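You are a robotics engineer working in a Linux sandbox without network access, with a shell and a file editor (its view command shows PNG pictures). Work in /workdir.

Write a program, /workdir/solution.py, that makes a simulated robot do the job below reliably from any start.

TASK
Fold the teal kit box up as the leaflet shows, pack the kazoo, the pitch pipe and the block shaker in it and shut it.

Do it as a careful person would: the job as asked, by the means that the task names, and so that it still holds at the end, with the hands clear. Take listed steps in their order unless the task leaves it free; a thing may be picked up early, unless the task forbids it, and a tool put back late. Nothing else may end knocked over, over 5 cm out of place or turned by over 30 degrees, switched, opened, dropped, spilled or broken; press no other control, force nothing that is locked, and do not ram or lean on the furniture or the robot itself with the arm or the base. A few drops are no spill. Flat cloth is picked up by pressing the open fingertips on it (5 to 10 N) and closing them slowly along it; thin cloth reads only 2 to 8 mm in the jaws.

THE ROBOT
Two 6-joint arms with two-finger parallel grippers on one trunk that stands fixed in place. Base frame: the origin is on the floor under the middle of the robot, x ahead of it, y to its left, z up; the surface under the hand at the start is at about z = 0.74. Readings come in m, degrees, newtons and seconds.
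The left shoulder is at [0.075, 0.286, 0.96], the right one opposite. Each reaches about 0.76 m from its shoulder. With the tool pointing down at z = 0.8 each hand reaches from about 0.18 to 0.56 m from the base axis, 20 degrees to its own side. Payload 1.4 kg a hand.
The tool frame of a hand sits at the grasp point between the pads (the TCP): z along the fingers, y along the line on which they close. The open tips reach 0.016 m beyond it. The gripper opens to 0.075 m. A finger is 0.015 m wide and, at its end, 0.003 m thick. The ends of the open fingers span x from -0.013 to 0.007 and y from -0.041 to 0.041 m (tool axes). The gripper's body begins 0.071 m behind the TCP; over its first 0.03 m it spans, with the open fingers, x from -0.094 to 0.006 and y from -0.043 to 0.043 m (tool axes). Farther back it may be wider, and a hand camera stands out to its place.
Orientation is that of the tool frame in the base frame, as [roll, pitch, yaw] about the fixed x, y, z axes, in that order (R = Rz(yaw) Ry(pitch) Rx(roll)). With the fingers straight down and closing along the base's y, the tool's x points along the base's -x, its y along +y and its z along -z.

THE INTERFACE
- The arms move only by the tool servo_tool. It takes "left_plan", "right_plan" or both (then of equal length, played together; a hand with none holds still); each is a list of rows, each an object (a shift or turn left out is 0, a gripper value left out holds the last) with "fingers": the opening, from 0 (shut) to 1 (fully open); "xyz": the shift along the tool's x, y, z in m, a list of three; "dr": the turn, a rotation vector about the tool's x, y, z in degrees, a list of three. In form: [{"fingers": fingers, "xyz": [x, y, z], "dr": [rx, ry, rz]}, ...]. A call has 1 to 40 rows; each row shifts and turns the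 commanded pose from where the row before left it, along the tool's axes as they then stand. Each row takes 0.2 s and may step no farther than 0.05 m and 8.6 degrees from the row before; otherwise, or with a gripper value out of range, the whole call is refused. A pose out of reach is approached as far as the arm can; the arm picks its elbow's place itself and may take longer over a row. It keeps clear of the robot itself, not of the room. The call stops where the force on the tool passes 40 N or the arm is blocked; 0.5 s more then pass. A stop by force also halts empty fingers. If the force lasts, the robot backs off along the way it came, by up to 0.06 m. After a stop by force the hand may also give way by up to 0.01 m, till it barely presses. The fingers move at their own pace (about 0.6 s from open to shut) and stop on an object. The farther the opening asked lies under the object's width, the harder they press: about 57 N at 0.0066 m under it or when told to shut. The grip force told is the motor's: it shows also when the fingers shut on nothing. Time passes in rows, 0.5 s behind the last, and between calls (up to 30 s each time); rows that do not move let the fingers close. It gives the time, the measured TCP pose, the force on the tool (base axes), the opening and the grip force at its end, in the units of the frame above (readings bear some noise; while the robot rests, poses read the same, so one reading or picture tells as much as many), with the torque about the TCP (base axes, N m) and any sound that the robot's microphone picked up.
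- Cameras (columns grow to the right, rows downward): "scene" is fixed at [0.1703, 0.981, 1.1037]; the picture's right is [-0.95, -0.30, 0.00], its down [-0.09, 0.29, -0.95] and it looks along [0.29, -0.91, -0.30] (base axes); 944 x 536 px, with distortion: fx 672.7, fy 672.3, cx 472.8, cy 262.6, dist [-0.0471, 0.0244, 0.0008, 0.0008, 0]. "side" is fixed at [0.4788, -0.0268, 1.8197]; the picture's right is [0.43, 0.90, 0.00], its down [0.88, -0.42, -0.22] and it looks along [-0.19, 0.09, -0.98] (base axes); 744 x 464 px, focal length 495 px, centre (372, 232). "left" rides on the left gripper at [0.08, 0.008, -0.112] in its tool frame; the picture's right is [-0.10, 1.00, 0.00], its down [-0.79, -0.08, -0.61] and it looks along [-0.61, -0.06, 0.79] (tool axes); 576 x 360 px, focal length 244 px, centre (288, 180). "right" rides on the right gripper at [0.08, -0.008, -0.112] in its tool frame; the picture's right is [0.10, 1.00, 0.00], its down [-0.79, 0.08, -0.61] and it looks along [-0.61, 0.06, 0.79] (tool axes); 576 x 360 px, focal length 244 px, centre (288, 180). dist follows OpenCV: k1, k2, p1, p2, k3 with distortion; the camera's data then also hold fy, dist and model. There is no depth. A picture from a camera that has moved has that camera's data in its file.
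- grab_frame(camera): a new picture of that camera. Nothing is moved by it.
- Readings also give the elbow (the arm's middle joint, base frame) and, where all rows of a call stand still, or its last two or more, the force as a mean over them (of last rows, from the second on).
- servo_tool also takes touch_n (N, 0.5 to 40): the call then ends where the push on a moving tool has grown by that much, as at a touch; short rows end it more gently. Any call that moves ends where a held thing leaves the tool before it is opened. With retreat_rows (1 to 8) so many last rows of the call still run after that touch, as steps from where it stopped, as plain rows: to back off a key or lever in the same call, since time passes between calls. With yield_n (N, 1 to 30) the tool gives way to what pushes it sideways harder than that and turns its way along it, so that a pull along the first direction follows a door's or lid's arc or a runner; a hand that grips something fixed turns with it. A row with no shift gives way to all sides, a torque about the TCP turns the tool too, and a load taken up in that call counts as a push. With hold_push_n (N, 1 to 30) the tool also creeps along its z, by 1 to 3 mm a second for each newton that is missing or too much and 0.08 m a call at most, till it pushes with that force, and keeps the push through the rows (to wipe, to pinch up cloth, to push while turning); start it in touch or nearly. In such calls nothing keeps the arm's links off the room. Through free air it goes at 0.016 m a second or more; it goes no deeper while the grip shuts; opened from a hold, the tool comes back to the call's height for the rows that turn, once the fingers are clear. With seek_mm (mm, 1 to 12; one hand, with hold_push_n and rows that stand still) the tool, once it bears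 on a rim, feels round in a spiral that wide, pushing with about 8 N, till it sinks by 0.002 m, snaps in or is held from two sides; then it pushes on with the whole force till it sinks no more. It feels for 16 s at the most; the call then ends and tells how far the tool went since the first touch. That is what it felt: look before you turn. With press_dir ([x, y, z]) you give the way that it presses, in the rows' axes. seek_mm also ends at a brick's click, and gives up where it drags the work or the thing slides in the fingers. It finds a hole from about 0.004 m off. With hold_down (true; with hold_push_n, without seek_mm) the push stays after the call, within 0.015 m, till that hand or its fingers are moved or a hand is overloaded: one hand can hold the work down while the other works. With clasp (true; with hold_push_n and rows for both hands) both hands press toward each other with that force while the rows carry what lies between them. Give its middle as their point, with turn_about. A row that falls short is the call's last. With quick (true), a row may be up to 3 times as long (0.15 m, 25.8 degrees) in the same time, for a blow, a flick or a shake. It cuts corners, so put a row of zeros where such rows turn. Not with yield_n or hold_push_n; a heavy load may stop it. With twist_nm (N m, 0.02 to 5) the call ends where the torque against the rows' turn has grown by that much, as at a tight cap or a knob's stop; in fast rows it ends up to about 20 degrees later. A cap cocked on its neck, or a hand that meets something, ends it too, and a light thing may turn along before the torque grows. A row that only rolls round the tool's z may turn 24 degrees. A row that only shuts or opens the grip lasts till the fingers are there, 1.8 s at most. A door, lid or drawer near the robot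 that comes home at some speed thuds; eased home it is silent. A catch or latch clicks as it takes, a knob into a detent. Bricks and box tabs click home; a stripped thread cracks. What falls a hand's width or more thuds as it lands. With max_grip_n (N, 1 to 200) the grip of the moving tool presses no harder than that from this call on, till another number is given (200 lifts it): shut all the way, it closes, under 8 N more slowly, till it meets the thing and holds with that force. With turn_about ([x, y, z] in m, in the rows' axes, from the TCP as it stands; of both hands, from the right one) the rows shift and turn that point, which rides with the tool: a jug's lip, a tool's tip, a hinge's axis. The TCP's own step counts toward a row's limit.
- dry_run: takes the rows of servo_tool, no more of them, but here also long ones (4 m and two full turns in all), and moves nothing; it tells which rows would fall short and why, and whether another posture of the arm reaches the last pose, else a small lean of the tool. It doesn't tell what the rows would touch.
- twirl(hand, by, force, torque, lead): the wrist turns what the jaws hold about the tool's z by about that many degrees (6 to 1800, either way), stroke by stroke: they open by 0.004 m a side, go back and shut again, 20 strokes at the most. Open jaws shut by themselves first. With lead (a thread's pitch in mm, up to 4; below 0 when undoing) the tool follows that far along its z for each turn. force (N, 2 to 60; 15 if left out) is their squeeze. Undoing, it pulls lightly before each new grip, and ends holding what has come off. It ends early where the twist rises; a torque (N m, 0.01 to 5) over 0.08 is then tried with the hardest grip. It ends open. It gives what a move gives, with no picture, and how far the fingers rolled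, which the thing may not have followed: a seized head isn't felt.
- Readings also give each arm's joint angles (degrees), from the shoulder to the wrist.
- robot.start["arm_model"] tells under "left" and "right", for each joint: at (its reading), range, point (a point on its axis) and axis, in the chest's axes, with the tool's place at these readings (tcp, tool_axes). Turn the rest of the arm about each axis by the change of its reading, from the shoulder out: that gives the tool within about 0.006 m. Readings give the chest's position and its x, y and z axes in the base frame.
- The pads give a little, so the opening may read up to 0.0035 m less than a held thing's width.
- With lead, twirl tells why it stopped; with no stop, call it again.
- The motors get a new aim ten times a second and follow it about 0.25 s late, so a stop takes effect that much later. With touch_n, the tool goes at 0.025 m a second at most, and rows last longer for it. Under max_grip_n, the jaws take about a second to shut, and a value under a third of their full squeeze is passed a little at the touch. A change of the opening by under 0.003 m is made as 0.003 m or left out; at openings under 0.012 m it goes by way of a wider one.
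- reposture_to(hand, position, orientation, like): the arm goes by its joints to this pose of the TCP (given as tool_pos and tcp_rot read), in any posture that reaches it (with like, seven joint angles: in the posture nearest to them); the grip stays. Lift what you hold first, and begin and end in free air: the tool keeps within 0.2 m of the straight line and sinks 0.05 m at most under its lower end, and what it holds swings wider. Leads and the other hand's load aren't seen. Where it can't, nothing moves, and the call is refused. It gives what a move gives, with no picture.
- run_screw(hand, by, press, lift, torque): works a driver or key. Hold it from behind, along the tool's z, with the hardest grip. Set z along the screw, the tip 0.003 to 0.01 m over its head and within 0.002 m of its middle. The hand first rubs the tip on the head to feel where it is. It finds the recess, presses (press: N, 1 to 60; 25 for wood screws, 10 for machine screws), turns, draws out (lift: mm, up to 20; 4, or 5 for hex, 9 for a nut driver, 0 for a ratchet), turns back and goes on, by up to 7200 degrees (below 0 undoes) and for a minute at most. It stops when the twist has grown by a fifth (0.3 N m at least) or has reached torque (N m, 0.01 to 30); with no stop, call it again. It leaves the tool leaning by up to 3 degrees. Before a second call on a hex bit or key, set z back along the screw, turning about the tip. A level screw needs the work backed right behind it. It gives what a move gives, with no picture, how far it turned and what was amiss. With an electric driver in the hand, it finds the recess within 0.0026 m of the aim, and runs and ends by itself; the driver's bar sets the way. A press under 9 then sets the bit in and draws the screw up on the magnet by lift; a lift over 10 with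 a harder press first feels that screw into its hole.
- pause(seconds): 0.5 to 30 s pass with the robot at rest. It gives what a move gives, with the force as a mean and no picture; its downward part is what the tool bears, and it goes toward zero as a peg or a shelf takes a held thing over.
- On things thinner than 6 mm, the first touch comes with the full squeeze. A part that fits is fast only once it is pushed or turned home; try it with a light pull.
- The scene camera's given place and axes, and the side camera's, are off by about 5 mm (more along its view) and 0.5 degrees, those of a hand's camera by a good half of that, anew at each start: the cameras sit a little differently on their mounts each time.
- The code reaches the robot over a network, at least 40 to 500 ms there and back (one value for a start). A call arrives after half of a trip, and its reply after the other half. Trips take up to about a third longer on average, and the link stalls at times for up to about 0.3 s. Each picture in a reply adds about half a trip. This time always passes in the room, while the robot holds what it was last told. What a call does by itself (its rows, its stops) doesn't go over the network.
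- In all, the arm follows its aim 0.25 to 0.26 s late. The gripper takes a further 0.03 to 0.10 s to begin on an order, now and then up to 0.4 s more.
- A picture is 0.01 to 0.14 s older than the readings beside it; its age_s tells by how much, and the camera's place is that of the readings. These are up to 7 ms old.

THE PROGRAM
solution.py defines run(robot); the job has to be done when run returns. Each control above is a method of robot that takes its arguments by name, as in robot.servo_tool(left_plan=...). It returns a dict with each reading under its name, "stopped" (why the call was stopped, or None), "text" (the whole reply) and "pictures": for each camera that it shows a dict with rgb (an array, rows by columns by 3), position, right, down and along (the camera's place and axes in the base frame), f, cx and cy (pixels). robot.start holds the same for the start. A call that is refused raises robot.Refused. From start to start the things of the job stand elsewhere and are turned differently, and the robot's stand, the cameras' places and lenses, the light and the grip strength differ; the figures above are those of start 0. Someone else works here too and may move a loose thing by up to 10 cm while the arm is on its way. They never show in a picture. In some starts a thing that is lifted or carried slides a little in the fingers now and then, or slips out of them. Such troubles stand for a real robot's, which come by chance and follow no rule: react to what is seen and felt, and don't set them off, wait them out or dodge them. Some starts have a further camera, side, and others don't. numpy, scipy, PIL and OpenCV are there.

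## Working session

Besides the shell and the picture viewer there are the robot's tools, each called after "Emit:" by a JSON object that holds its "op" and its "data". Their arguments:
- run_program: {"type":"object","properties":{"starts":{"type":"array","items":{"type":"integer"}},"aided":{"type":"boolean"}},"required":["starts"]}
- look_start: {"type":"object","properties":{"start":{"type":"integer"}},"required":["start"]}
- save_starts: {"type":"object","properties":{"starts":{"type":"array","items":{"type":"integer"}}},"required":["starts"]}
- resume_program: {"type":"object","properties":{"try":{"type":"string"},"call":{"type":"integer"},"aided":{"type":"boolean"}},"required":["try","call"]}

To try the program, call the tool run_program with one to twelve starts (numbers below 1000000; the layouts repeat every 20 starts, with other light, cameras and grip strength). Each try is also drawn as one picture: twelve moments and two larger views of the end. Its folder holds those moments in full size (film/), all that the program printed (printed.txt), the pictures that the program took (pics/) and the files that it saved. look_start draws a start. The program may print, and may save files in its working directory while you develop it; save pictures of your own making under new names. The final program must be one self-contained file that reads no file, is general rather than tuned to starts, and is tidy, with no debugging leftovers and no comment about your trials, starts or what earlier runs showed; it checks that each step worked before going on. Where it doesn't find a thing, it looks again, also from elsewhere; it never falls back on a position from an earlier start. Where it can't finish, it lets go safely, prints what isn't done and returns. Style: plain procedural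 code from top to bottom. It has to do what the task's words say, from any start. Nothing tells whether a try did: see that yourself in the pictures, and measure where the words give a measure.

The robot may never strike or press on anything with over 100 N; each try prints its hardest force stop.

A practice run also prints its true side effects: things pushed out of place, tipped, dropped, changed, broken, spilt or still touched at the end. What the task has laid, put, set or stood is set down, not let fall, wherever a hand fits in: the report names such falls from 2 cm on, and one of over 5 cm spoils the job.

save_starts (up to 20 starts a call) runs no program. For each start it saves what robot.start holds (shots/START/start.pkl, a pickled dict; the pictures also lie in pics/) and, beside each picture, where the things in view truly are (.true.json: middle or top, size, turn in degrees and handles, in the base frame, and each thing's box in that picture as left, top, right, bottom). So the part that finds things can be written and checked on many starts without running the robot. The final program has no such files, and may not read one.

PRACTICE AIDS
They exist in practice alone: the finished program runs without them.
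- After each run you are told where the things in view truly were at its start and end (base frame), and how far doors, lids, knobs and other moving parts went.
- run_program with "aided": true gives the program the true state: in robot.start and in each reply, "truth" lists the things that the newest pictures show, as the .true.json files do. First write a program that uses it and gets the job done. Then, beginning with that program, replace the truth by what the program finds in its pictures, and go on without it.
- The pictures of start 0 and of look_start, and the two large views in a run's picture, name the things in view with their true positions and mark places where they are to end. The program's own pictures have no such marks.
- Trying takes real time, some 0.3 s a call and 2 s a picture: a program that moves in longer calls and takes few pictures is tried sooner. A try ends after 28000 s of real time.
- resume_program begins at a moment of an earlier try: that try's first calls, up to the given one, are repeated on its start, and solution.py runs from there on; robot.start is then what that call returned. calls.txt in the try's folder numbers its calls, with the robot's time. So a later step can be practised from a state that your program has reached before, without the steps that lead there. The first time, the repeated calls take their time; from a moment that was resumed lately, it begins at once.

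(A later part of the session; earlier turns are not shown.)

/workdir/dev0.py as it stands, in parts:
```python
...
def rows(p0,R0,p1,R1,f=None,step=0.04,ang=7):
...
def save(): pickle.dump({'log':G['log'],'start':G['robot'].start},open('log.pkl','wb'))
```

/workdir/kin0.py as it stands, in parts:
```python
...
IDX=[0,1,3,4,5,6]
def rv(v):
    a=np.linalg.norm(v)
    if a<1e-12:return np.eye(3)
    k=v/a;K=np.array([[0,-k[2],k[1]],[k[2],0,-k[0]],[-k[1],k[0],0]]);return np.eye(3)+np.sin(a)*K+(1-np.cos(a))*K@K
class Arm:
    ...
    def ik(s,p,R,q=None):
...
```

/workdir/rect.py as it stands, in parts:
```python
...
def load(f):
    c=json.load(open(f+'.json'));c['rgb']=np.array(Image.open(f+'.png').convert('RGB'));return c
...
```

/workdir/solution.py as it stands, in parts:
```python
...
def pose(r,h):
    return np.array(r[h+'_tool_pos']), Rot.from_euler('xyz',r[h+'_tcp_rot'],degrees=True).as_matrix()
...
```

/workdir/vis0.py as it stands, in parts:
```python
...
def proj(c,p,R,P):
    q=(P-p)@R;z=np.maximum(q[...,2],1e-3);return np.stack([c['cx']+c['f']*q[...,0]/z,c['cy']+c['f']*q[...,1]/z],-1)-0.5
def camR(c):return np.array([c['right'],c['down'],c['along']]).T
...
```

View /workdir/my/m.png

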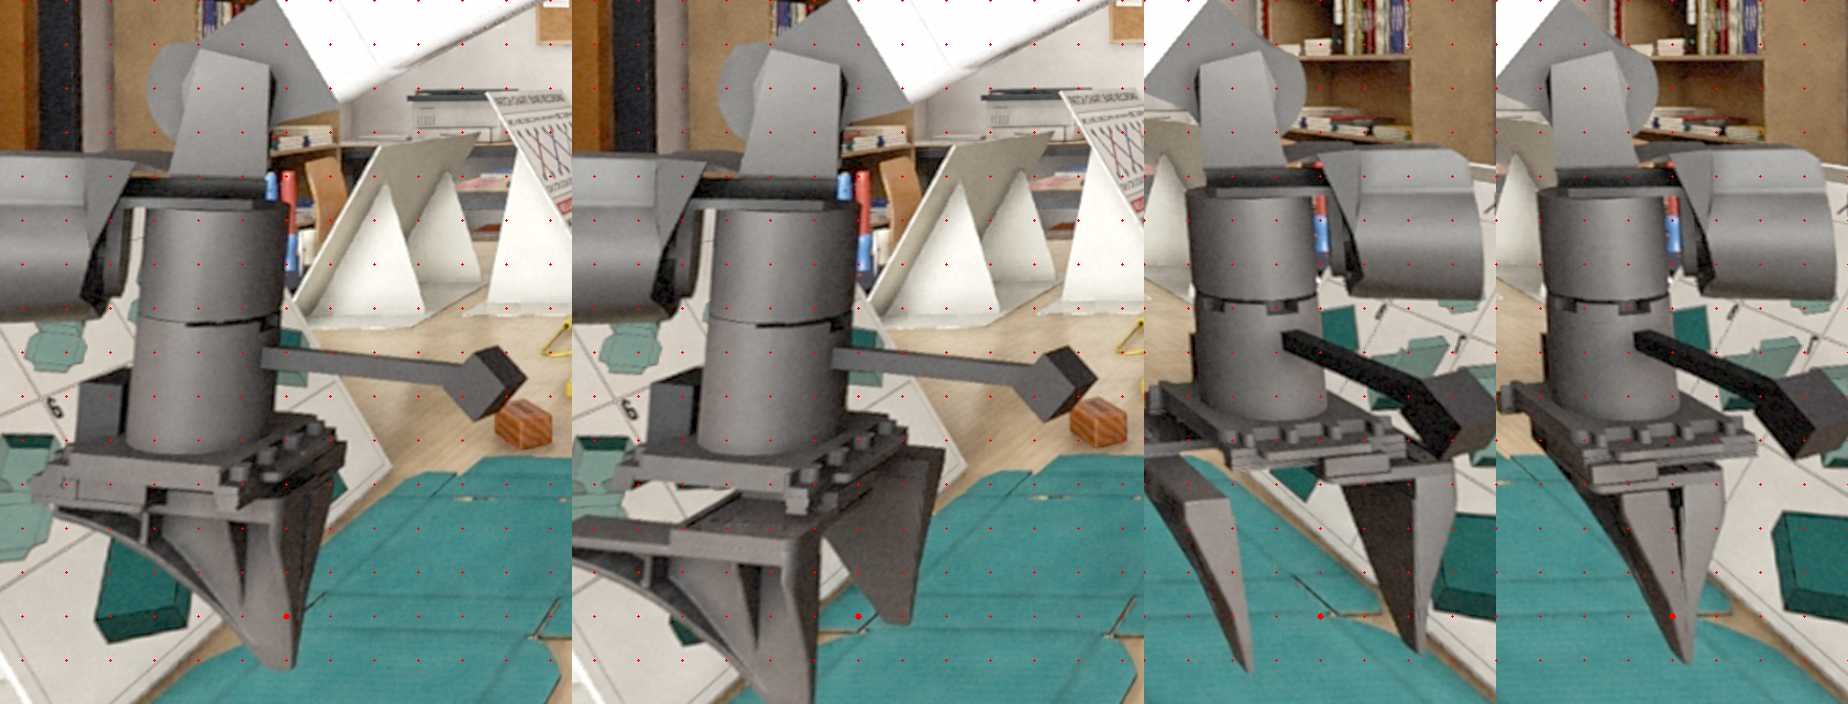

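```bash
cd /workdir; cat > lag.py <<'E'
import pickle
from kin0 import *
np.set_printoptions(precision=2,suppress=True,linewidth=200)
for run in ['003_start13','003_start9']:
    L=pickle.load(open(f'runs/{run}/log.pkl','rb'));st=L['start']
    for h in ['left','right']:
        arm=Arm(st['arm_model'][h]);prev=None;rows=[]
        for l in L['log']:
            if l['cam']!=h:continue
            q=np.array(l['r'][h+'_joint angles'])[IDX]
            tp=np.array(l['r'][h+'_tool_pos']);tR=Rot.from_euler('xyz',l['r'][h+'_tcp_rot'],degrees=True).as_matrix()
            q,_=arm.ik(tp,tR,q)
            cq,_=arm.ik(*l['cmd'][h],q)
            if prev is not None:
                a,A=prev;b,B=l['cmd'][h]
                pq,_=arm.ik(b+(a-b)*0.1,B@rv(Rot.from_matrix(B.T@A).as_rotvec()*0.1),cq)
                rows.append((cq-pq,cq-q))
            prev=l['cmd'][h]
        v=np.array([r[0] for r in rows]);g=np.array([r[1] for r in rows])
        print(run,h)
        for j in range(6):
            o=np.argsort(v[:,j]);print('  j',j,'neg',g[o,j][v[o,j]<0],'pos',g[o,j][v[o,j]>0])
E
python3 lag.py
```

```text
003_start13 left
  j 0 neg [-0.32 -0.08 -0.28 -0.43 -0.42 -0.17 -0.05 -0.23] pos [0.1  0.39 0.28 0.32 0.23 0.01 0.21]
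  j 1 neg [-0.88 -0.79 -0.89 -0.47 -0.71 -0.67 -0.64] pos [0.42 0.58 0.68 0.23 0.48 0.76 0.74 0.74]
  j 2 neg [-0.52 -0.39 -0.77 -0.37 -0.47 -0.17 -0.05] pos [0.29 0.5  0.84 1.07 0.4  0.69 0.34 0.56]
  j 3 neg [-0.33 -0.3  -0.52 -0.34 -0.39 -0.51 -1.11 -0.81] pos [ 0.13 -0.    0.32  0.42  0.04  0.3   0.29]
  j 4 neg [-0.32 -0.5  -0.5  -0.55 -0.35 -0.4  -0.51  0.13 -0.05] pos [0.42 0.58 0.27 0.69 0.22 0.59]
  j 5 neg [-0.48 -0.4  -0.62 -0.58 -0.64 -0.33 -0.79 -0.33 -0.4  -0.4 ] pos [0.63 0.54 0.52 0.44 0.6 ]
003_start13 right
  j 0 neg [-0.1  -0.39 -0.22 -0.44 -0.28 -0.26] pos [0.38 0.36 0.29 0.48 0.21 0.4  0.24 0.51]
  j 1 neg [-1.05 -0.92 -0.77 -0.78 -0.93] pos [-0.44  0.77  0.88  0.93  1.19  1.13  1.02  0.75  0.8 ]
  j 2 neg [-0.65 -1.39 -0.66 -1.6  -0.87 -0.82 -1.44 -0.74] pos [1.13 0.45 0.23 0.53 0.56 0.79]
  j 3 neg [-0.41 -0.36 -0.26 -0.43 -0.19 -0.03] pos [-0.15  0.27 -0.    0.31  1.21  0.42  0.54  0.97]
  j 4 neg [-0.34 -0.23 -0.19 -0.52 -0.4  -0.26 -0.13  0.23] pos [0.55 0.49 0.39 0.39 0.75 0.36]
  j 5 neg [-0.35 -0.1  -0.06 -0.37  0.03 -0.13 -0.4  -0.6 ] pos [0.6  0.5  0.51 0.64 0.61 0.72]
003_start9 left
  j 0 neg [ 0.02 -0.11 -0.17  0.    0.31] pos [0.55 0.46 0.33 0.42 0.22]
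  j 1 neg [-1.24 -1.03 -1.51 -1.19 -1.14] pos [-1.09  0.11  0.    0.57  0.71]
  j 2 neg [-0.85 -1.22  0.   -0.36] pos [ 0.71  0.17  0.4   0.45 -0.07  0.85]
  j 3 neg [-0.28 -0.25 -0.63 -0.61 -0.44 -0.55] pos [0.11 0.39 0.   0.67]
  j 4 neg [-0.03  0.18 -0.39 -0.1   0.02 -0.02 -0.22  0.    0.11] pos [0.23]
  j 5 neg [-0.27 -0.62 -0.97 -0.69 -0.49] pos [-0.04  0.06  0.    0.02  0.07]
003_start9 right
  j 0 neg [-0.12 -0.11 -0.08 -0.17 -0.17] pos [ 0.34 -0.01  0.37  0.49  0.39  0.27  0.36  0.36  0.09  0.32]
  j 1 neg [-0.86 -1.19 -0.74 -0.74 -0.71] pos [-0.4   0.3   0.6   0.17  0.39  0.41  0.58  0.52  0.81  0.38]
  j 2 neg [-0.39 -1.07 -0.56 -0.38 -0.41 -0.35 -0.61 -0.54] pos [0.31 0.33 0.58 0.36 0.81 0.48 0.9 ]
  j 3 neg [-0.45 -0.36 -0.47 -0.5   0.13 -0.11] pos [-0.09  0.12  0.11  0.08  0.58  0.06  0.09  0.48  0.02]
  j 4 neg [-0.46 -0.28 -0.56] pos [-0.23  0.43 -0.15  0.51 -0.14 -0.06  0.07  0.41  0.69  0.44  0.45  0.52]
  j 5 neg [-0.49 -0.55 -0.31 -0.46 -0.18 -0.21 -0.24 -0.37] pos [0.71 0.47 0.47 0.65 0.69 0.56 0.69]
```

```bash
cd /workdir; python3 - <<'E'
import numpy as np,cv2,json,glob
from PIL import Image
from vis0 import *
rows=[]
for f in ['runs/002_start0/pics/020_left','runs/002_start0/pics/017_left','shots/2/pics/000_left','runs/003_start11/pics/088_right']:
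    im=np.array(Image.open(f+'.png').convert('RGB'))[135:185,195:375]
    im=cv2.resize(im,None,fx=8,fy=8,interpolation=cv2.INTER_CUBIC);rows.append((255*(im/255)**0.7).astype(np.uint8))
Image.fromarray(np.vstack(rows)[::1]).resize((1080,1200)).save('my/m.png')
import pickle
for s in range(3):
  st=pickle.load(open(f'shots/{s}/start.pkl','rb'))
  for h in ['left','right']:
    c=st['pictures'][h];tp=np.array(st[h+'_tool_pos']);tR=Rot.from_euler('xyz',st[h+'_tcp_rot'],degrees=True).as_matrix()
    print(h,(tR.T@(c['position']-tp)).round(4),(tR.T@camR(c))[:,2].round(3),c['f'],proj(c,c['position'],camR(c),np.array([[0.002,-.039,.016],[0.002,.039,.016],[0.002,0,.016]])@tR.T+tp).round(1).tolist())
E
```

```text
left [ 0.0798  0.0082 -0.1112] [-0.609 -0.061  0.791] 244.1 [[224.0, 158.5], [351.6, 147.7], [286.8, 153.2]]
right [ 0.0787 -0.0072 -0.1099] [-0.61   0.059  0.791] 244.1 [[221.5, 147.1], [350.8, 157.9], [287.2, 152.6]]
left [ 0.0798  0.0089 -0.1114] [-0.609 -0.06   0.791] 244.1 [[222.7, 158.6], [350.1, 147.7], [285.4, 153.2]]
right [ 0.0788 -0.007  -0.1101] [-0.609  0.06   0.791] 244.1 [[220.8, 147.3], [349.9, 157.9], [286.4, 152.7]]
left [ 0.0801  0.0088 -0.1112] [-0.608 -0.061  0.791] 244.1 [[223.2, 159.1], [350.6, 148.4], [285.9, 153.9]]
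right [ 0.0789 -0.0071 -0.1102] [-0.609  0.059  0.791] 244.1 [[221.6, 147.2], [350.4, 158.1], [287.0, 152.8]]
```

View /workdir/my/m.png

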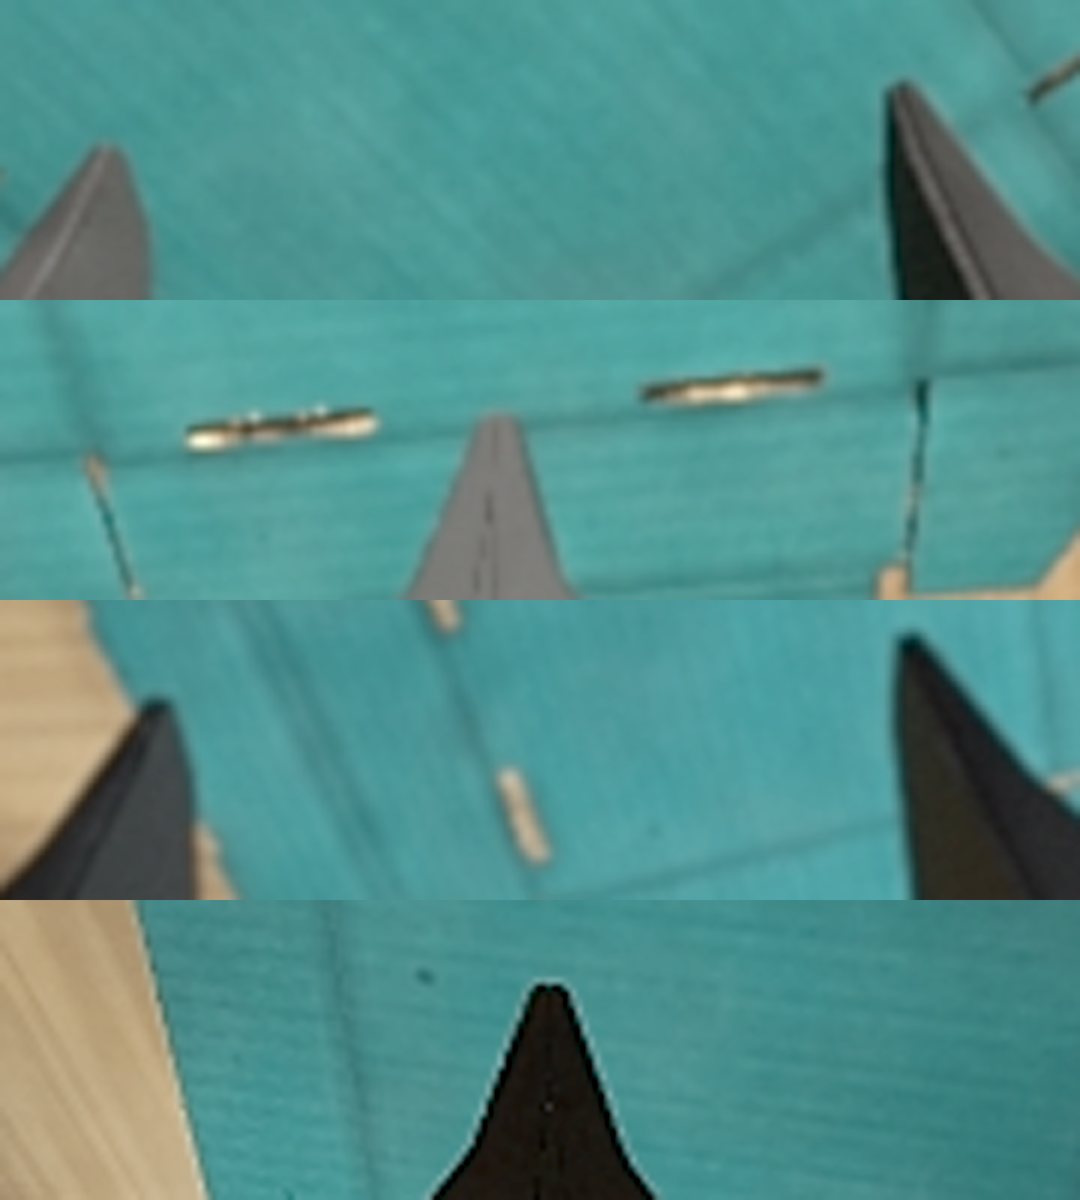

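```bash
cd /workdir; cat > tips.py <<'E'
import numpy as np,cv2,pickle
from vis0 import *
np.set_printoptions(precision=1,suppress=True,linewidth=200)
def apex(rgb,u0,v0,w=22):
    u0,v0=int(u0),int(v0);s=4
    f=cv2.resize(rgb[v0-w:v0+w,u0-w:u0+w].astype(np.float32),None,fx=s,fy=s,interpolation=cv2.INTER_CUBIC)
    sat=f.max(2)-f.min(2);bg=np.median(sat[:8*s])
    m=(sat<bg*0.5).astype(np.uint8)
    n,lab,st,_=cv2.connectedComponentsWithStats(m);k=1+np.argmax(st[1:,4]*(st[1:,1]+st[1:,3]==2*w*s))
    m=lab==k;top=st[k,1]
    if top<3 or bg<30:return None
    xs=np.nonzero(m[top:top+2*s])[1]
    return np.array([u0-w+(xs.mean()+.5)/s,v0-w+top/s])
out={'left':[],'right':[]}
for s in range(20):
  st=pickle.load(open(f'shots/{s}/start.pkl','rb'))
  for h in ['left','right']:
    c=st['pictures'][h];tp=np.array(st[h+'_tool_pos']);tR=Rot.from_euler('xyz',st[h+'_tcp_rot'],degrees=True).as_matrix()
    uv=proj(c,c['position'],camR(c),np.array([[0.002,-.039,.016],[0.002,.039,.016]])@tR.T+tp)
    try:a=[apex(c['rgb'],*x) for x in uv]
    except Exception:continue
    if a[0] is None or a[1] is None:continue
    d=[tR.T@camR(c)@np.r_[(x-[288,180])/c['f'],1] for x in a];o=tR.T@(c['position']-tp)
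    t=np.linalg.lstsq(np.c_[-d[0],d[1]],[0,0.078,0],rcond=None)[0]
    P=o+(t[0]*d[0]+t[1]*d[1])/2
    out[h].append(P*1000);print(s,h,c['f'],a[0]-uv[0],a[1]-uv[1],P*1000,(t[1]*d[1]-t[0]*d[0])*1000)
for h in out:print(h,np.median(out[h],0),np.std(out[h],0))
E
python3 tips.py
```

```text
0 left 244.1 [-11.2   1.5] [-5.6  1.5] [ 5.4 -4.9 10.1] [-0.2 78.  -0.1]
1 left 244.1 [-0.7 -8.6] [ 1.6 -8.2] [ 7.6  0.5 17. ] [-0.4 78.  -0.2]
1 right 244.1 [ 1.5 -6.6] [ 6.7 -4.9] [ 8.2  1.6 13. ] [-0.5 78.  -0.3]
3 left 244.1 [-3.9 -4.7] [ 0.3 -6.3] [ 7.5 -0.9 14. ] [ 0.5 78.   0.3]
3 right 244.1 [2.2 2.3] [0.3 1.4] [ 0.2  0.6 17.4] [ 0.3 78.   0.2]
4 left 244.1 [-5.5 -7.2] [ 1.  -7.7] [ 9.6 -0.9 12.5] [-0.2 78.  -0.1]
4 right 244.1 [-0.1 -5.3] [ 3.1 -5.1] [ 6.5  0.2 15. ] [ 0.2 78.   0.1]
5 left 244.1 [-3.7 -7.5] [ 3.2 -8.9] [10.1  0.3 12.4] [ 0.3 78.   0.2]
5 right 244.1 [-0.2 -5.5] [ 7.2 -5.2] [ 9.   1.1 11.1] [ 0.3 78.   0.2]
6 left 244.1 [20. -9.] [ 3.9 -0. ] [-7.6  7.2 37.1] [-4.6 77.6 -2.7]
6 right 244.1 [-6.  -5.8] [ 18.6 -11.6] [18.4  1.6 -1.3] [ 3.6 77.8  2. ]
7 left 244.1 [-1.5  0.1] [ 5.6 -0.4] [6.3 1.3 9.6] [-0. 78. -0.]
7 right 244.1 [-1.9 -2.3] [-1.2 -1.7] [ 3.5 -1.4 16.3] [-0.2 78.  -0.1]
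8 left 244.1 [-4.2 -9.4] [-2.1 -9.7] [ 8.3 -1.6 17.5] [-0.1 78.  -0.1]
8 right 244.1 [-6.9 -3. ] [-0.2 -2.9] [ 7.  -2.7 11.1] [ 0.3 78.   0.2]
9 left 244.1 [-0.8  1. ] [6.2 0.8] [5.7 1.6 9.4] [-0.2 78.  -0.1]
9 right 244.1 [ 2.9 -1.2] [18.9 -6.7] [12.9  4.7  3.5] [ 3.2 77.8  1.9]
10 left 244.1 [ 6.4 -5.1] [ 8.3 -5.5] [ 5.4  4.5 16.5] [ 0. 78.  0.]
10 right 244.1 [ -0.8 -10.6] [  5.9 -11. ] [11.   0.4 13.7] [ 0.7 78.   0.4]
11 left 244.1 [ 2.5 -2.9] [ 4.2 -2.9] [ 4.4  2.  15.6] [-0.1 78.  -0.1]
11 right 244.1 [-1.8 -4.4] [ 2. -3.] [ 6.1 -0.6 13.9] [-0.4 78.  -0.2]
12 left 244.1 [-0.8 -3.1] [-2. -3.] [ 3.1 -1.1 18.5] [-0. 78. -0.]
12 right 244.1 [0.4 3.4] [0.4 3. ] [ 0.7  0.1 15.1] [ 0.2 78.   0.1]
13 left 244.1 [-10.8  -6.7] [ 4.7 -1.7] [12.6 -0.9  3.9] [-3.  77.8 -1.8]
13 right 244.1 [3.8 0.2] [1.5 0.3] [ 0.9  1.4 18.3] [-0.2 78.  -0.1]
14 right 244.1 [ 3.3 -8.5] [10.6 -6.7] [10.3  3.  11.7] [-0.5 78.  -0.3]
15 left 244.1 [-20.5  -7.2] [ 4.8 -6.6] [18.4 -2.7 -2.9] [-1.3 78.  -0.7]
15 right 244.1 [ 1.2 -6.1] [ 1.3 -5.1] [ 5.   0.1 18.1] [-0.4 78.  -0.2]
16 left 244.1 [-1.8  1.7] [0.9 0.8] [ 3.4 -0.5 13. ] [ 0.4 78.   0.2]
16 right 244.1 [ 2.9 -4.5] [ 4.  -4.3] [ 5.1  1.5 16.6] [ 0. 78.  0.]
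17 left 244.1 [-4.1 -2.8] [ 9.3 -7.1] [11.8  2.1  5.6] [ 1.4 78.   0.8]
17 right 244.1 [-1.5  1. ] [0.6 1.3] [ 2.8 -0.6 13.8] [-0.1 78.  -0. ]
18 left 244.1 [-3.6 -6.9] [ 0.2 -6.9] [ 7.9 -0.7 14.9] [-0.3 78.  -0.2]
19 left 244.1 [ 0.4 -6.9] [ 5.1 -7.6] [ 8.2  1.9 14.3] [ 0.1 78.   0. ]
19 right 244.1 [-3.6 -7. ] [ 8.5 -6.6] [11.8  0.3  7.7] [ 0.4 78.   0.2]
left [ 7.5 -0.1 13.5] [5.1 2.6 7.8]
right [ 6.5  0.4 13.8] [4.7 1.6 5.1]
```

```bash
cd /workdir; mkdir -p src; cat > src/a_core.py <<'E'
import numpy as np
import cv2
from scipy.ndimage import map_coordinates
from scipy.spatial.transform import Rotation

HANDS = ('left', 'right')
MM = 0.001
TABLE_Z = 0.74
JOINTS = [0, 1, 3, 4, 5, 6]                               # the six real joints among the seven readings
FRICTION_LAG = np.array([0.28, 0.7, 0.55, 0.3, 0.4, 0.5])  # degrees by which a moving joint trails its aim
SAG = np.array([0, 0.05, 0.1, 0.25, 0.03, 0])             # degrees of unread give per N m of weight
TIP = np.array([0, 0, 0.016])                             # fingertip in the tool frame

# What the program knows. est holds, per hand, six joint offsets (degrees) and the camera's
# shift (mm) and turn (degrees) on its mount, and then the box's x, y (mm) and yaw (degrees).
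S = {}
CAL = {'left': slice(0, 12), 'right': slice(12, 24)}
BOX = slice(24, 27)


class Failed(Exception):
    """A step could not be done."""


# ---------------------------------------------------------------- geometry

def turn(v):
    """Rotation matrix of a rotation vector given in degrees."""
    return cv2.Rodrigues(np.radians(np.asarray(v, float)))[0]


def turn_of(R):
    """Rotation vector, in degrees, of a rotation matrix."""
    return Rotation.from_matrix(R).as_rotvec(degrees=True)


def unit(v):
    v = np.asarray(v, float)
    return v / np.linalg.norm(v)


def aim(yaw, lean=(0, 0)):
    """Tool orientation: fingers down, camera looking towards yaw, then turned about x and y by lean."""
    return turn([lean[0], lean[1], 0]) @ turn([0, 0, yaw]) @ np.diag([-1.0, 1, -1])


def box_frame(est=None):
    """Origin (middle of the box's floor, on the table) and axes of the box; its +y points to the lid."""
    x, y, yaw = (S['est'] if est is None else est)[BOX]
    return np.array([x * MM, y * MM, TABLE_Z]), turn([0, 0, yaw])


def at(xyz, R, fingers=None):
    """A waypoint of the fingertips from a place (mm) and an orientation in the box's frame."""
    origin, axes = box_frame()
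    return origin + axes @ np.asarray(xyz, float) * MM, axes @ R, fingers


# ---------------------------------------------------------------- arms

def load_arm(start, hand):
    model = start['arm_model'][hand]
    chest, axes = np.array(start['chest position']), np.array(start['chest axes']).T
    return {'at': np.array(model['at'])[JOINTS], 'range': np.array(model['range'])[JOINTS],
            'point': np.array(model['point'])[JOINTS] @ axes.T + chest,
            'axis': np.array([axes @ unit(model['axis'][j]) for j in JOINTS]),
            'tcp': axes @ model['tcp'] + chest,
            'R': Rotation.from_matrix(axes @ np.array(model['tool_axes']).T).as_matrix()}


def forward(hand, q):
    """TCP position and orientation, and the joints' points and axes, at the joint angles q."""
    arm = S['arm'][hand]
    R, t, points, axes = np.eye(3), np.zeros(3), [], []
    for point, axis, angle in zip(arm['point'], arm['axis'], q - arm['at']):
        points.append(R @ point + t)
        axes.append(R @ axis)
        Q = turn(axis * angle)
        t, R = R @ (point - Q @ point) + t, R @ Q
    return R @ arm['tcp'] + t, R @ arm['R'], np.array(points), np.array(axes)


def inverse(hand, p, R, q, margin=0.0):
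    """Joint angles near q for a TCP pose, and by how much (m) they miss it."""
    limits = S['arm'][hand]['range']
    q = np.array(q, float)
    for _ in range(40):
        here, axes_here, points, axes = forward(hand, q)
        miss = np.r_[p - here, 0.1 * np.radians(turn_of(R @ axes_here.T))]
        if np.linalg.norm(miss) < 2e-5:
            break
        J = np.r_[np.cross(axes, here - points).T, 0.1 * axes.T]
        step = np.degrees(np.linalg.solve(J.T @ J + 1e-5 * np.eye(6), J.T @ miss))
        q = np.clip(q + step * min(1, 15 / (abs(step).max() + 1e-9)), limits[:, 0] + margin, limits[:, 1] - margin)
    return q, np.linalg.norm(miss)


def offsets(hand, q, est=None):
    """True joint angles less the read ones: a fixed part and the give under the arm's weight."""
    p, R, points, axes = forward(hand, q)
    weights = [((points[1] + points[2]) / 2, 13, 2), ((points[2] + points[3]) / 2, 10, 3),
               (points[4], 5, 4), (p + R @ [-0.044, 0, -0.12], 10, 6)]
    torque = np.zeros(6)
    for where, newtons, joints in weights:
        arms = where - points[:joints]
        torque[:joints] += newtons * (arms[:, 0] * axes[:joints, 1] - arms[:, 1] * axes[:joints, 0])
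    return (S['est'] if est is None else est)[CAL[hand]][:6] + SAG * torque


def read_pose(hand):
    reply = S['reply']
    return (np.array(reply[hand + '_tool_pos']),
            Rotation.from_euler('xyz', reply[hand + '_tcp_rot'], degrees=True).as_matrix())


def read_joints(hand):
    return inverse(hand, *read_pose(hand), np.array(S['reply'][hand + '_joint angles'])[JOINTS])[0]


def tip_pose(hand):
    """Where the fingertips truly are, in the base frame."""
    q = read_joints(hand)
    p, R = forward(hand, q + offsets(hand, q))[:2]
    return p + R @ TIP, R


def tip_in_box(hand):
    origin, axes = box_frame()
    return (tip_pose(hand)[0] - origin) @ axes / MM


def joints_for(hand, p, R, q):
    """The joint readings at which the fingertips truly have this pose."""
    true, miss = inverse(hand, p - R @ TIP, R, q + offsets(hand, q), margin=0.0)
    return true - offsets(hand, true), miss


def take_up(hand):
    """Start counting the hand's commands from where it stands."""
    q = read_joints(hand)
    S['hand'][hand] = {'command': read_pose(hand), 'goal': tip_pose(hand), 'q': q,
                       'lead': np.zeros(6), 'trim': np.zeros(6)}


def begin(robot):
    S.update(robot=robot, reply=robot.start, hand={}, est=np.zeros(27), angles={},
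             arm={hand: load_arm(robot.start, hand) for hand in HANDS})
    spread = [1.0, 1.5, 1.8, 2.2, 2.2, 3.5, 3, 3, 3, 0.3, 0.3, 0.3]
    S['cov'] = np.diag(np.square(spread + spread + [30, 30, 8.0]))
    for hand in HANDS:
        take_up(hand)


def row_to(hand, q, fingers):
    """The row that takes the hand's command to the joint angles q."""
    state = S['hand'][hand]
    p0, R0 = state['command']
    p, R = forward(hand, q)[:2]
    row = {'xyz': (R0.T @ (p - p0)).tolist(), 'dr': turn_of(R0.T @ R).tolist()}
    if fingers is not None:
        row['fingers'] = float(np.clip(fingers / 75, 0, 1))
    state['command'] = p, R
    return row


def rows_along(hand, poses):
    """Rows through these fingertip poses; each joint is aimed ahead by what friction holds it back."""
    state, rows = S['hand'][hand], []
    for p, R, fingers in poses:
        q, miss = joints_for(hand, p, R, state['q'])
        if miss > 0.004:
            raise Failed(f'the {hand} hand cannot reach {p.round(3)}')
        state['lead'] = np.clip(state['lead'] + (q - state['q']) / 0.2, -1, 1)
        state['q'], state['goal'] = q, (p, R)
        rows.append(row_to(hand, q + FRICTION_LAG * state['lead'] + state['trim'], fingers))
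    return rows


def move(step=30, angle=6, rest=0, **paths):
    """Move one hand or both together through waypoints (position, orientation, opening in mm or None)."""
    legs = max(len(path) for path in paths.values())
    last = {hand: S['hand'][hand]['goal'] for hand in paths}
    poses = {hand: [] for hand in paths}
    for k in range(legs):
        ends = {hand: path[min(k, len(path) - 1)] for hand, path in paths.items()}
        turns = {hand: turn_of(last[hand][1].T @ ends[hand][1]) for hand in paths}
        n = int(np.ceil(max(max(np.linalg.norm(ends[hand][0] - last[hand][0]) / MM / step,
                                np.linalg.norm(turns[hand]) / angle, 0.1) for hand in paths)))
        for hand, (p, R, fingers) in ends.items():
            p0, R0 = last[hand]
            poses[hand] += [(p0 + (p - p0) * i / n, R0 @ turn(turns[hand] * i / n), fingers) for i in range(1, n + 1)]
            last[hand] = p, R
    for hand in paths:
        poses[hand] += poses[hand][-1:] * rest
    total = len(next(iter(poses.values())))
    for first in range(0, total, 40):
        send({hand: rows_along(hand, poses[hand][first:first + 40]) for hand in paths})


def send(rows):
    S['reply'] = reply = S['robot'].servo_tool(**{hand + '_plan': plan for hand, plan in rows.items()})
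    if reply['stopped'] or 'out of reach' in reply['text']:
        for hand in rows:
            take_up(hand)
        raise Failed(f"a move was cut short: {reply['stopped'] or [l for l in reply['text'].splitlines() if 'reach' in l]}")


def settle(hand, within=0.8, tries=3):
    """In free air, trim the command till the fingertips stand at their goal."""
    state = S['hand'][hand]
    extra = np.zeros(6)
    for _ in range(tries):
        if np.linalg.norm(tip_pose(hand)[0] - state['goal'][0]) < within * MM:
            break
        error = state['q'] - read_joints(hand)
        off = abs(error) > 0.06
        back = off & (state['lead'] * error < 0.5 * abs(error))
        extra = np.where(back, 0, extra + np.where(off, error, 0))
        state['lead'] = np.where(off, np.sign(error), state['lead'])
        send({hand: [row_to(hand, state['q'] + FRICTION_LAG * state['lead'] + state['trim'] + extra, None)]})
E
cat > src/b_vis.py <<'E'


# ---------------------------------------------------------------- the box's shape

def both_halves(half):
    return half + [(-x, y) for x, y in half[::-1]]


def mirrored(outline):
    return [(-x, y) for x, y in outline[::-1]]


CARD = 3.0
SIDE = [(81.5, -83.2), (126.6, -83.2), (126.6, 83.2), (81.5, 83.2)]
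FRONT_EAR = [(84.5, -83.2), (84.5, -140.8), (114.5, -140.8), (125.6, -121), (125.6, -83.2)]
BACK_EAR = [(84.5, 83.2), (125.6, 83.2), (125.6, 114), (114.5, 134), (84.5, 134)]
WING = [(77, 136.5), (86, 139.5), (96, 147.5), (105, 160), (113.5, 178), (113.5, 274), (77, 288)]
# Each panel of the flat blank, in mm: the panel that it hangs on, a point and the axis of its crease, its outline.
PANELS = {
    'floor': (None, (0, 0), (0, 0), both_halves([(81.5, -86.5), (81.5, 86.5)])),
    'near side': ('floor', (-81.5, 0), (0, 1), mirrored(SIDE)),
    'far side': ('floor', (81.5, 0), (0, -1), SIDE),
    'near front ear': ('near side', (0, -83.2), (-1, 0), mirrored(FRONT_EAR)),
    'far front ear': ('far side', (0, -83.2), (-1, 0), FRONT_EAR),
    'near back ear': ('near side', (0, 83.2), (1, 0), mirrored(BACK_EAR)),
    'far back ear': ('far side', (0, 83.2), (1, 0), BACK_EAR),
    'front wall': ('floor', (0, -86.5), (-1, 0), both_halves([(83, -131.7), (83, -86.5)])),
    'wall top': ('front wall', (0, -131.7), (-1, 0), both_halves([(79, -138.4), (79, -131.7)])),
    'inner wall': ('wall top', (0, -138.4), (-1, 0), both_halves(
        [(27.5, -180.8), (29.5, -183.4), (60.5, -183.4), (62.5, -180.8), (76.5, -180.8), (79, -138.4)])),
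    'back wall': ('floor', (0, 86.5), (1, 0), both_halves([(81.5, 86.5), (81.5, 131.6)])),
    'lid': ('back wall', (0, 131.6), (1, 0), both_halves([(77, 131.6), (77, 295.2)])),
    'near wing': ('lid', (-77, 0), (0, 1), mirrored(WING)),
    'far wing': ('lid', (77, 0), (0, -1), WING),
    'lid flap': ('lid', (0, 295.2), (1, 0), both_halves([(72.5, 295.2), (60, 331.2)])),
}


def panel_frames(angles):
    """For each panel the rotation and shift that take it from the flat blank to its folded place."""
    frames = {}
    for name, (parent, point, axis, _) in PANELS.items():
        R0, t0 = frames.get(parent, (np.eye(3), np.array([0, 0, CARD / 2])))
        R, p = turn(np.array([*axis, 0]) * angles.get(name, 0)), np.array([*point, 0])
        frames[name] = R0 @ R, R0 @ (p - R @ p) + t0
    return frames


def on_panel(name, xyz, angles=None):
    """Where a point of the flat blank (z from the card's middle) stands in the box's frame."""
    R, t = panel_frames(S['angles'] if angles is None else angles)[name]
    return np.asarray(xyz, float) @ R.T + t


def rim_samples(spacing=4.0):
    """Points along every panel's outline, with the outline's direction and the panel's number."""
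    points, ways, owners = [], [], []
    for number, panel in enumerate(PANELS.values()):
        outline = np.array(panel[3], float)
        for a, b in zip(outline, np.roll(outline, -1, 0)):
            n = int(np.linalg.norm(b - a) / spacing)
            for i in range(n):
                points.append([*(a + (b - a) * (i + 0.5) / n), 0])
                ways.append([*unit(b - a), 0])
                owners.append(number)
    return np.array(points), np.array(ways), np.array(owners)


RIM, RIM_WAY, RIM_OWNER = rim_samples()


# ---------------------------------------------------------------- pictures

def camera_axes(picture):
    return Rotation.from_matrix(np.array([picture['right'], picture['down'], picture['along']]).T).as_matrix()


def project(picture, p, R, points):
    """Pixels of points for a camera at p with the axes R."""
    q = (points - p) @ R
    xy = q[..., :2] / np.maximum(q[..., 2:], 1e-6)
    if 'dist' in picture:
        k1, k2 = picture['dist'][:2]
        r2 = np.minimum((xy ** 2).sum(-1, keepdims=True), 1.5)
        xy = xy * (1 + k1 * r2 + k2 * r2 ** 2)
    return xy * [picture['f'], picture.get('fy', picture['f'])] + [picture['cx'] - 0.5, picture['cy'] - 0.5]


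def sample(image, pixels):
    return map_coordinates(image, [pixels[..., 1], pixels[..., 0]], order=1, mode='nearest')


def tealness(rgb):
    """How far each pixel leans to teal: in grey levels, and as a share of its brightness."""
    r, g, b = cv2.GaussianBlur(rgb.astype(np.float32), (0, 0), 0.7).transpose(2, 0, 1)
    return (g + b) / 2 - r, 2 * (np.minimum(g, b) - r) / (g + b + 30)


def grab(hand):
    """A picture of a hand's camera, with the joint readings and the camera's nominal place on the hand."""
    picture = dict(S['robot'].grab_frame(camera=hand)['pictures'][hand])
    p, R = read_pose(hand)
    picture.update(hand=hand, q=read_joints(hand), gap=S['reply'][hand + '_finger_gap'] / MM,
                   mount=(R.T @ (picture['position'] - p), R.T @ camera_axes(picture)))
    return picture


def camera_on_hand(picture, est):
    cal = est[CAL[picture['hand']]]
    return picture['mount'][0] + cal[6:9] * MM, turn(cal[9:12]) @ picture['mount'][1]


def camera_pose(picture, est=None):
    """True place (m) and axes of a hand's camera in the base frame."""
    est = S['est'] if est is None else est
    hand, q = picture['hand'], picture['q']
    p, R = forward(hand, q + offsets(hand, q, est))[:2]
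    shift, axes = camera_on_hand(picture, est)
    return p + R @ shift, R @ axes


def camera_in_box(picture, est=None):
    p, R = camera_pose(picture, est)
    origin, axes = box_frame(est)
    return (p - origin) @ axes / MM, axes.T @ R


def slopes(function):
    """Jacobian of a function of the estimate."""
    value = function(S['est'])
    return np.array([(function(S['est'] + 0.01 * e) - value) / 0.01 for e in np.eye(len(S['est']))]).T


def find_tip(rgb, near, half=20, zoom=4):
    """Pixel of a fingertip's apex: the top of the grey finger against the coloured card."""
    u, v = np.round(near).astype(int) - half
    patch = cv2.resize(rgb[v:v + 2 * half, u:u + 2 * half].astype(np.float32), None, fx=zoom, fy=zoom,
                       interpolation=cv2.INTER_CUBIC)
    colour = patch[..., 1:].mean(2) - patch[..., 0]
    card = np.median(colour[:6 * zoom])
    count, labels, stats, _ = cv2.connectedComponentsWithStats((colour < card / 2).astype(np.uint8))
    if card < 25 or count < 2:
        return None
    finger = 1 + np.argmax(stats[1:, 4] * (stats[1:, 1] + stats[1:, 3] == len(patch)))
    top = stats[finger, 1]
    columns = np.nonzero(labels[top:top + 2 * zoom] == finger)[1]
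    if top < 3 or np.ptp(columns) > 8 * zoom:
        return None
    return np.array([u + (columns.mean() + 0.5) / zoom, v + top / zoom]) - 0.5


def learn_mount(picture):
    """Correct the camera's place on the hand by where the open fingertips show."""
    half = (picture['gap'] / 2 + 1.5) * MM
    apexes = np.array([[0.0065, -half, 0.015], [0.0065, half, 0.015]])

    def expected(est):
        return project(picture, *camera_on_hand(picture, est), apexes).ravel()

    seen = [find_tip(picture['rgb'], pixel) for pixel in expected(S['est']).reshape(2, 2)]
    if any(pixel is None for pixel in seen):
        return False
    J, surprise = slopes(expected), np.ravel(seen) - expected(S['est'])
    spread = J @ S['cov'] @ J.T + 0.4 ** 2 * np.eye(4)
    if surprise @ np.linalg.solve(spread, surprise) > 25:
        return False
    gain = S['cov'] @ J.T @ np.linalg.inv(spread)
    S['est'] = S['est'] + gain @ surprise
    S['cov'] = S['cov'] - gain @ J @ S['cov']
    return True


def outline_matches(picture, maps, p, R, angles, reach):
    """Points of the box's silhouette, their normals in the picture, and how far along these the teal ends."""
    level, share = maps
    height, width = level.shape
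    points, ways = np.zeros_like(RIM), np.zeros_like(RIM)
    covered = np.zeros((height, width), np.uint8)
    for number, (name, (A, t)) in enumerate(panel_frames(angles).items()):
        face = np.sign((p - t) @ A[:, 2]) * CARD / 2 * A[:, 2] + t
        mine = RIM_OWNER == number
        points[mine], ways[mine] = RIM[mine] @ A.T + face, RIM_WAY[mine] @ A.T * np.sign((p - t) @ A[:, 2])
        corners = np.array(PANELS[name][3]) @ A[:, :2].T + face
        cv2.fillPoly(covered, [np.clip(project(picture, p, R, corners) * 8, -1e5, 1e5).astype(np.int32)], 1, shift=3)
    pixels = project(picture, p, R, points)
    along = project(picture, p, R, points + 0.1 * ways) - pixels
    normals = np.c_[-along[:, 1], along[:, 0]] / (np.linalg.norm(along, axis=1, keepdims=True) + 1e-12)
    keep = (pixels > 3).all(1) & (pixels < [width - 4, height - 4]).all(1) & ((points - p) @ R[:, 2] > 20)
    for distance in (2.5, 5):
        keep &= sample(covered.astype(np.float32), pixels + distance * normals) < 0.1
    points, pixels, normals, owners = points[keep], pixels[keep], normals[keep], RIM_OWNER[keep]
    steps = np.arange(-reach - 3, reach + 3.01, 0.5)
    lines = pixels[:, None] + steps[None, :, None] * normals[:, None]
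    levels, shares, reds = sample(level, lines), sample(share, lines), sample(picture['rgb'][..., 0].astype(np.float32), lines)
    drop = levels[:, 4:-8] - levels[:, 8:-4]
    score = drop * ((shares[:, :-12] > 0.25) & (shares[:, 12:] < 0.12) & (reds[:, 12:] > 70))
    score *= np.exp(-0.5 * (steps[6:-6] / reach) ** 2)
    rows, best = np.arange(len(score)), np.clip(score.argmax(1), 1, score.shape[1] - 2)
    a, b, c = drop[rows, best - 1], drop[rows, best], drop[rows, best + 1]
    shifts = steps[6:-6][best] + 0.5 * np.clip(0.5 * (a - c) / np.minimum(a - 2 * b + c, -1e-3), -1, 1)
    found = score[rows, best] > 8
    return points[found], normals[found], shifts[found], owners[found]


def fit_box(picture, free=None):
    """Fit the box's silhouette in a hand's picture, and correct the estimate and the free crease angles."""
    free = free or {}
    p0, R0 = camera_in_box(picture)

    def view(est):
        p, R = camera_in_box(picture, est)
        return np.r_[p, turn_of(R @ R0.T)]

    H = slopes(view)
    view_cov = H @ S['cov'] @ H.T + np.diag(np.square([1.2, 1.2, 0.8, 0.2, 0.2, 0.2]))
    prior = np.diag(np.r_[np.zeros(6), 1 / np.square(list(free.values()))])
    prior[:6, :6] = np.linalg.inv(view_cov)
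    maps, x = tealness(picture['rgb']), np.zeros(6 + len(free))
    for reach in (40, 30, 20, 12, 8, 5, 4, 3, 3):
        p, R = p0 + x[:3], turn(x[3:6]) @ R0
        angles = {**S['angles'], **{name: S['angles'].get(name, 0) + d for name, d in zip(free, x[6:])}}
        points, normals, shifts, owners = outline_matches(picture, maps, p, R, angles, reach)
        if len(points) < 20:
            return 0
        motions = [-np.tile(e, (len(points), 1)) for e in np.eye(3)]
        motions += [-np.radians(np.cross(e, points - p)) for e in np.eye(3)]
        frames = panel_frames(angles)
        for name in free:
            A, t = frames[name]
            moves = np.array([hangs_on(other, name) for other in PANELS])[owners]
            motions.append(np.radians(np.cross(A[:, :2] @ PANELS[name][2], points - A[:, :2] @ PANELS[name][1] - t)) * moves[:, None])
        pixels = project(picture, p, R, points)
        J = np.array([((project(picture, p, R, points + 0.01 * m) - pixels) * normals).sum(1) / 0.01 for m in motions]).T
        scale, change = max(0.6, reach / 4), np.zeros(len(x))
        for k in range(5):
            weights = (1 / (1 + ((shifts - J @ change) / scale) ** 2) ** 2 if k else np.full(len(J), 0.25)) / (2 * scale) ** 2
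            information = J.T @ (J * weights[:, None]) + prior
            change = np.linalg.solve(information, J.T @ (weights * shifts) - prior @ x)
        x += change
    good = int((abs(shifts - J @ change) < 1).sum())
    S['fit'] = (p0 + x[:3], turn(x[3:6]) @ R0, good, len(J), x)
    if good < 50 or good < 0.5 * len(J):
        return 0
    gain = S['cov'] @ H.T @ prior[:6, :6]
    S['est'] = S['est'] + gain @ x[:6]
    S['cov'] = S['cov'] - gain @ (view_cov - np.linalg.inv(information)[:6, :6]) @ gain.T
    S['angles'].update({name: S['angles'].get(name, 0) + d for name, d in zip(free, x[6:])})
    return good


def hangs_on(panel, crease):
    return panel is not None and (panel == crease or hangs_on(PANELS[panel][0], crease))


def box_may_have_moved(mm, degrees):
    S['cov'][BOX, BOX] += np.diag(np.square([mm, mm, degrees]))
E
cat > src/z_dev.py <<'E'


# ---------------------------------------------------------------- DEV ONLY
import pickle, os, re, builtins
from PIL import Image, ImageDraw
np.set_printoptions(precision=1, suppress=True, linewidth=200)
TN = {'left side': 'near side', 'right side': 'far side', 'left front ear': 'near front ear', 'right front ear': 'far front ear',
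      'left back ear': 'near back ear', 'right back ear': 'far back ear', 'left lid wing': 'near wing', 'right lid wing': 'far wing'}
SHORT = {'near side': 'nS', 'far side': 'fS', 'near front ear': 'nFE', 'far front ear': 'fFE', 'near back ear': 'nBE', 'far back ear': 'fBE',
         'front wall': 'FW', 'wall top': 'WT', 'inner wall': 'IW', 'back wall': 'BW', 'lid': 'L', 'near wing': 'nW', 'far wing': 'fW', 'lid flap': 'LF'}
D = {'n': 0, 'truth': {}, 'calls': 0}
def log(*a):
    with open('log.txt', 'a') as f: builtins.print(*a, file=f)
class Spy:
    def __init__(s, robot): s.r = robot; s.start = robot.start; s.Refused = robot.Refused; s.see(robot.start)
    def see(s, r):
        D['fresh'] = set()
        for t in r.get('truth') or []:
            n = t['name'].replace('teal kit box ', ''); D['truth'][TN.get(n, n)] = t; D['fresh'].add(TN.get(n, n))
    def __getattr__(s, k):
        def f(**kw):
            r = getattr(s.r, k)(**kw); D['calls'] += 1; s.see(r)
            for l in r['text'].splitlines():
                if any(w in l for w in ('sound', 'click', 'heard', 'thud')): log('   SOUND', l)
            return r
        return f
def true_angles(): return {n: t['now'] for n, t in D['truth'].items() if 'now' in t}
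def true_box():
    b = D['truth']['teal kit box']; return np.array([b['centre'][0] * 1000, b['centre'][1] * 1000, b['yaw']])
def say(tag='', hands=HANDS):
    a = ' '.join(f"{SHORT[n]}{'' if n in D['fresh'] else '?'}={v:.0f}" for n, v in true_angles().items() if abs(v) > 0.6) if D['truth'] else ''
    b = D['truth'].get('teal kit box')
    log(f"[{D['calls']}] {tag} |", a, '| box', *([true_box(), 'z%.0f t%s' % (b['centre'][2] * 1000 - 741, b['tilt'])] if b else []),
        *[f"| {h[0]} {tip_in_box(h)} g{S['reply'][h + '_finger_gap'] * 1000:.0f} F{np.array(S['reply'][h + '_force']) @ box_frame()[1]}" for h in hands])
def overlay(c, p, R, ang, s=1.5):
    im = cv2.resize(c['rgb'], None, fx=s, fy=s, interpolation=cv2.INTER_CUBIC)
    for n, (A, t) in panel_frames(ang).items():
        o = np.array(PANELS[n][3]) @ A[:, :2].T + t + np.sign((p - t) @ A[:, 2]) * CARD / 2 * A[:, 2]
        cv2.polylines(im, [np.clip(((project(c, p, R, o) + .5) * s - .5) * 8, -1e5, 1e5).astype(np.int32)], True, (255, 0, 0), 1, cv2.LINE_AA, 3)
    return im
def shot(cam, tag=''):
    c = S['robot'].grab_frame(camera=cam)['pictures'][cam]; im = c['rgb']
    if cam not in HANDS:
        o, B = box_frame(); ctr = o + B @ [0, D.get('focus', 0), 0.05]; uv = project(c, c['position'], camera_axes(c), ctr); w = 0.27 * c['f'] / np.linalg.norm(ctr - c['position'])
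        im = np.array(Image.fromarray(im).resize((640, 400), Image.BICUBIC) if w > 400 else Image.fromarray(im).crop((int(uv[0] - w), int(uv[1] - w * .625), int(uv[0] + w), int(uv[1] + w * .625))).resize((640, 400), Image.BICUBIC))
    keep(im, tag)
def keep(im, tag):
    os.makedirs('v', exist_ok=True); D['n'] += 1; Image.fromarray(im).save(f"v/{D['n']:03d}_{tag.replace(' ', '_')}.png")
def start_no(): return int(re.search(r'start(\d+)', os.getcwd()).group(1))
def dump(name):
    pickle.dump({k: v for k, v in S.items() if k != 'robot'}, open(f'st_{name}.pkl', 'wb')); log(f"== state {name} after call {D['calls']}")
def restore(robot, path):
    S.update(pickle.load(open(path, 'rb'))); S['robot'] = Spy(robot)
def dev_begin(robot):
    begin(Spy(robot)); S['est'][BOX] = true_box()
    f = f'/workdir/my/cal_{start_no()}.pkl'
    if os.path.exists(f):
        S['est'], S['cov'] = pickle.load(open(f, 'rb'))
        for h in HANDS: take_up(h)
        return
    park('right'); 
    for h, views in (('left', [((-20, 60, 190), aim(0), 75), ((-20, 20, 90), aim(0, (0, 10)), 75), ((0, 120, 120), aim(-70), 75), ((0, 60, 100), aim(60), 75), ((30, 150, 130), aim(-20, (10, 15)), 75)]),
                     ('right', [((-10, -60, 190), aim(40), 75), ((0, -60, 90), aim(60, (10, 0)), 75), ((-20, -20, 110), aim(100, (20, 0)), 75), ((-20, -90, 110), aim(10, (10, 10)), 75)])):
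        for v in views:
            move(**{h: [at(*v)]}); c = grab(h); m = learn_mount(c); g = fit_box(c); log(h, m, g, S['fit'][3], S['fit'][4], S['est'][CAL[h]], S['est'][BOX])
        park(h)
    pickle.dump((S['est'], S['cov']), open(f, 'wb'))
def park(h):
    sg = 1 if h == 'left' else -1; p, R = S['hand'][h]['goal']
    move(**{h: [(np.r_[p[:2], max(p[2], 0.9)], R, None), (np.array([0.3, sg * 0.38, 0.94]), aim(sg * 15), 0)]})
E
cat > build.sh <<'E'
#!/bin/sh
# usage: build.sh < experiment ; dev build
cd /workdir; cat src/[a-y]_*.py src/z_dev.py - > solution.py; python3 -c "import solution"
E
chmod +x build.sh; ./build.sh <<'E'
def run(robot):
    dev_begin(robot)
    say('cal')
    Rr = aim(70, (15, 0))
    move(right=[at((30, -50, 100), Rr, 0), at((30, -50, 20), Rr, 0)]); say('r above'); settle('right'); say('settled')
    for z in (6, 3, 0, -3, -6, -10):
        move(right=[at((30, -50, z), Rr)], step=5); say(f'r z{z}', ['right'])
    R = aim(90)
    move(left=[at((-136, 20, 120), aim(30), 0), at((-136, 20, 60), R, 0), at((-136, 20, 10), R, 0)]); say('l above', ['left']); settle('left'); say('settled', ['left'])
    shot('scene', 'a'); shot('left', 'a')
    for z in (3, 0, -2):
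        move(left=[at((-136, 20, z), R)], step=5); say(f'l z{z}', ['left'])
    for x in (-131, -128, -125, -122):
        move(left=[at((x, 20, -1), R)], step=5); say(f'l x{x}', ['left'])
    shot('left', 'b')
    for a in (5, 10, 15, 20, 30, 45):
        move(left=[at((-81.5 - 40 * np.cos(np.radians(a)), 20, -1 + 40 * np.sin(np.radians(a))), R)], step=3); say(f'l a{a}', ['left'])
    shot('left', 'c'); shot('scene', 'c')
    move(left=[at((-140, 20, 5), R)], step=10); say('released')
E
```

```text
(no output)
```

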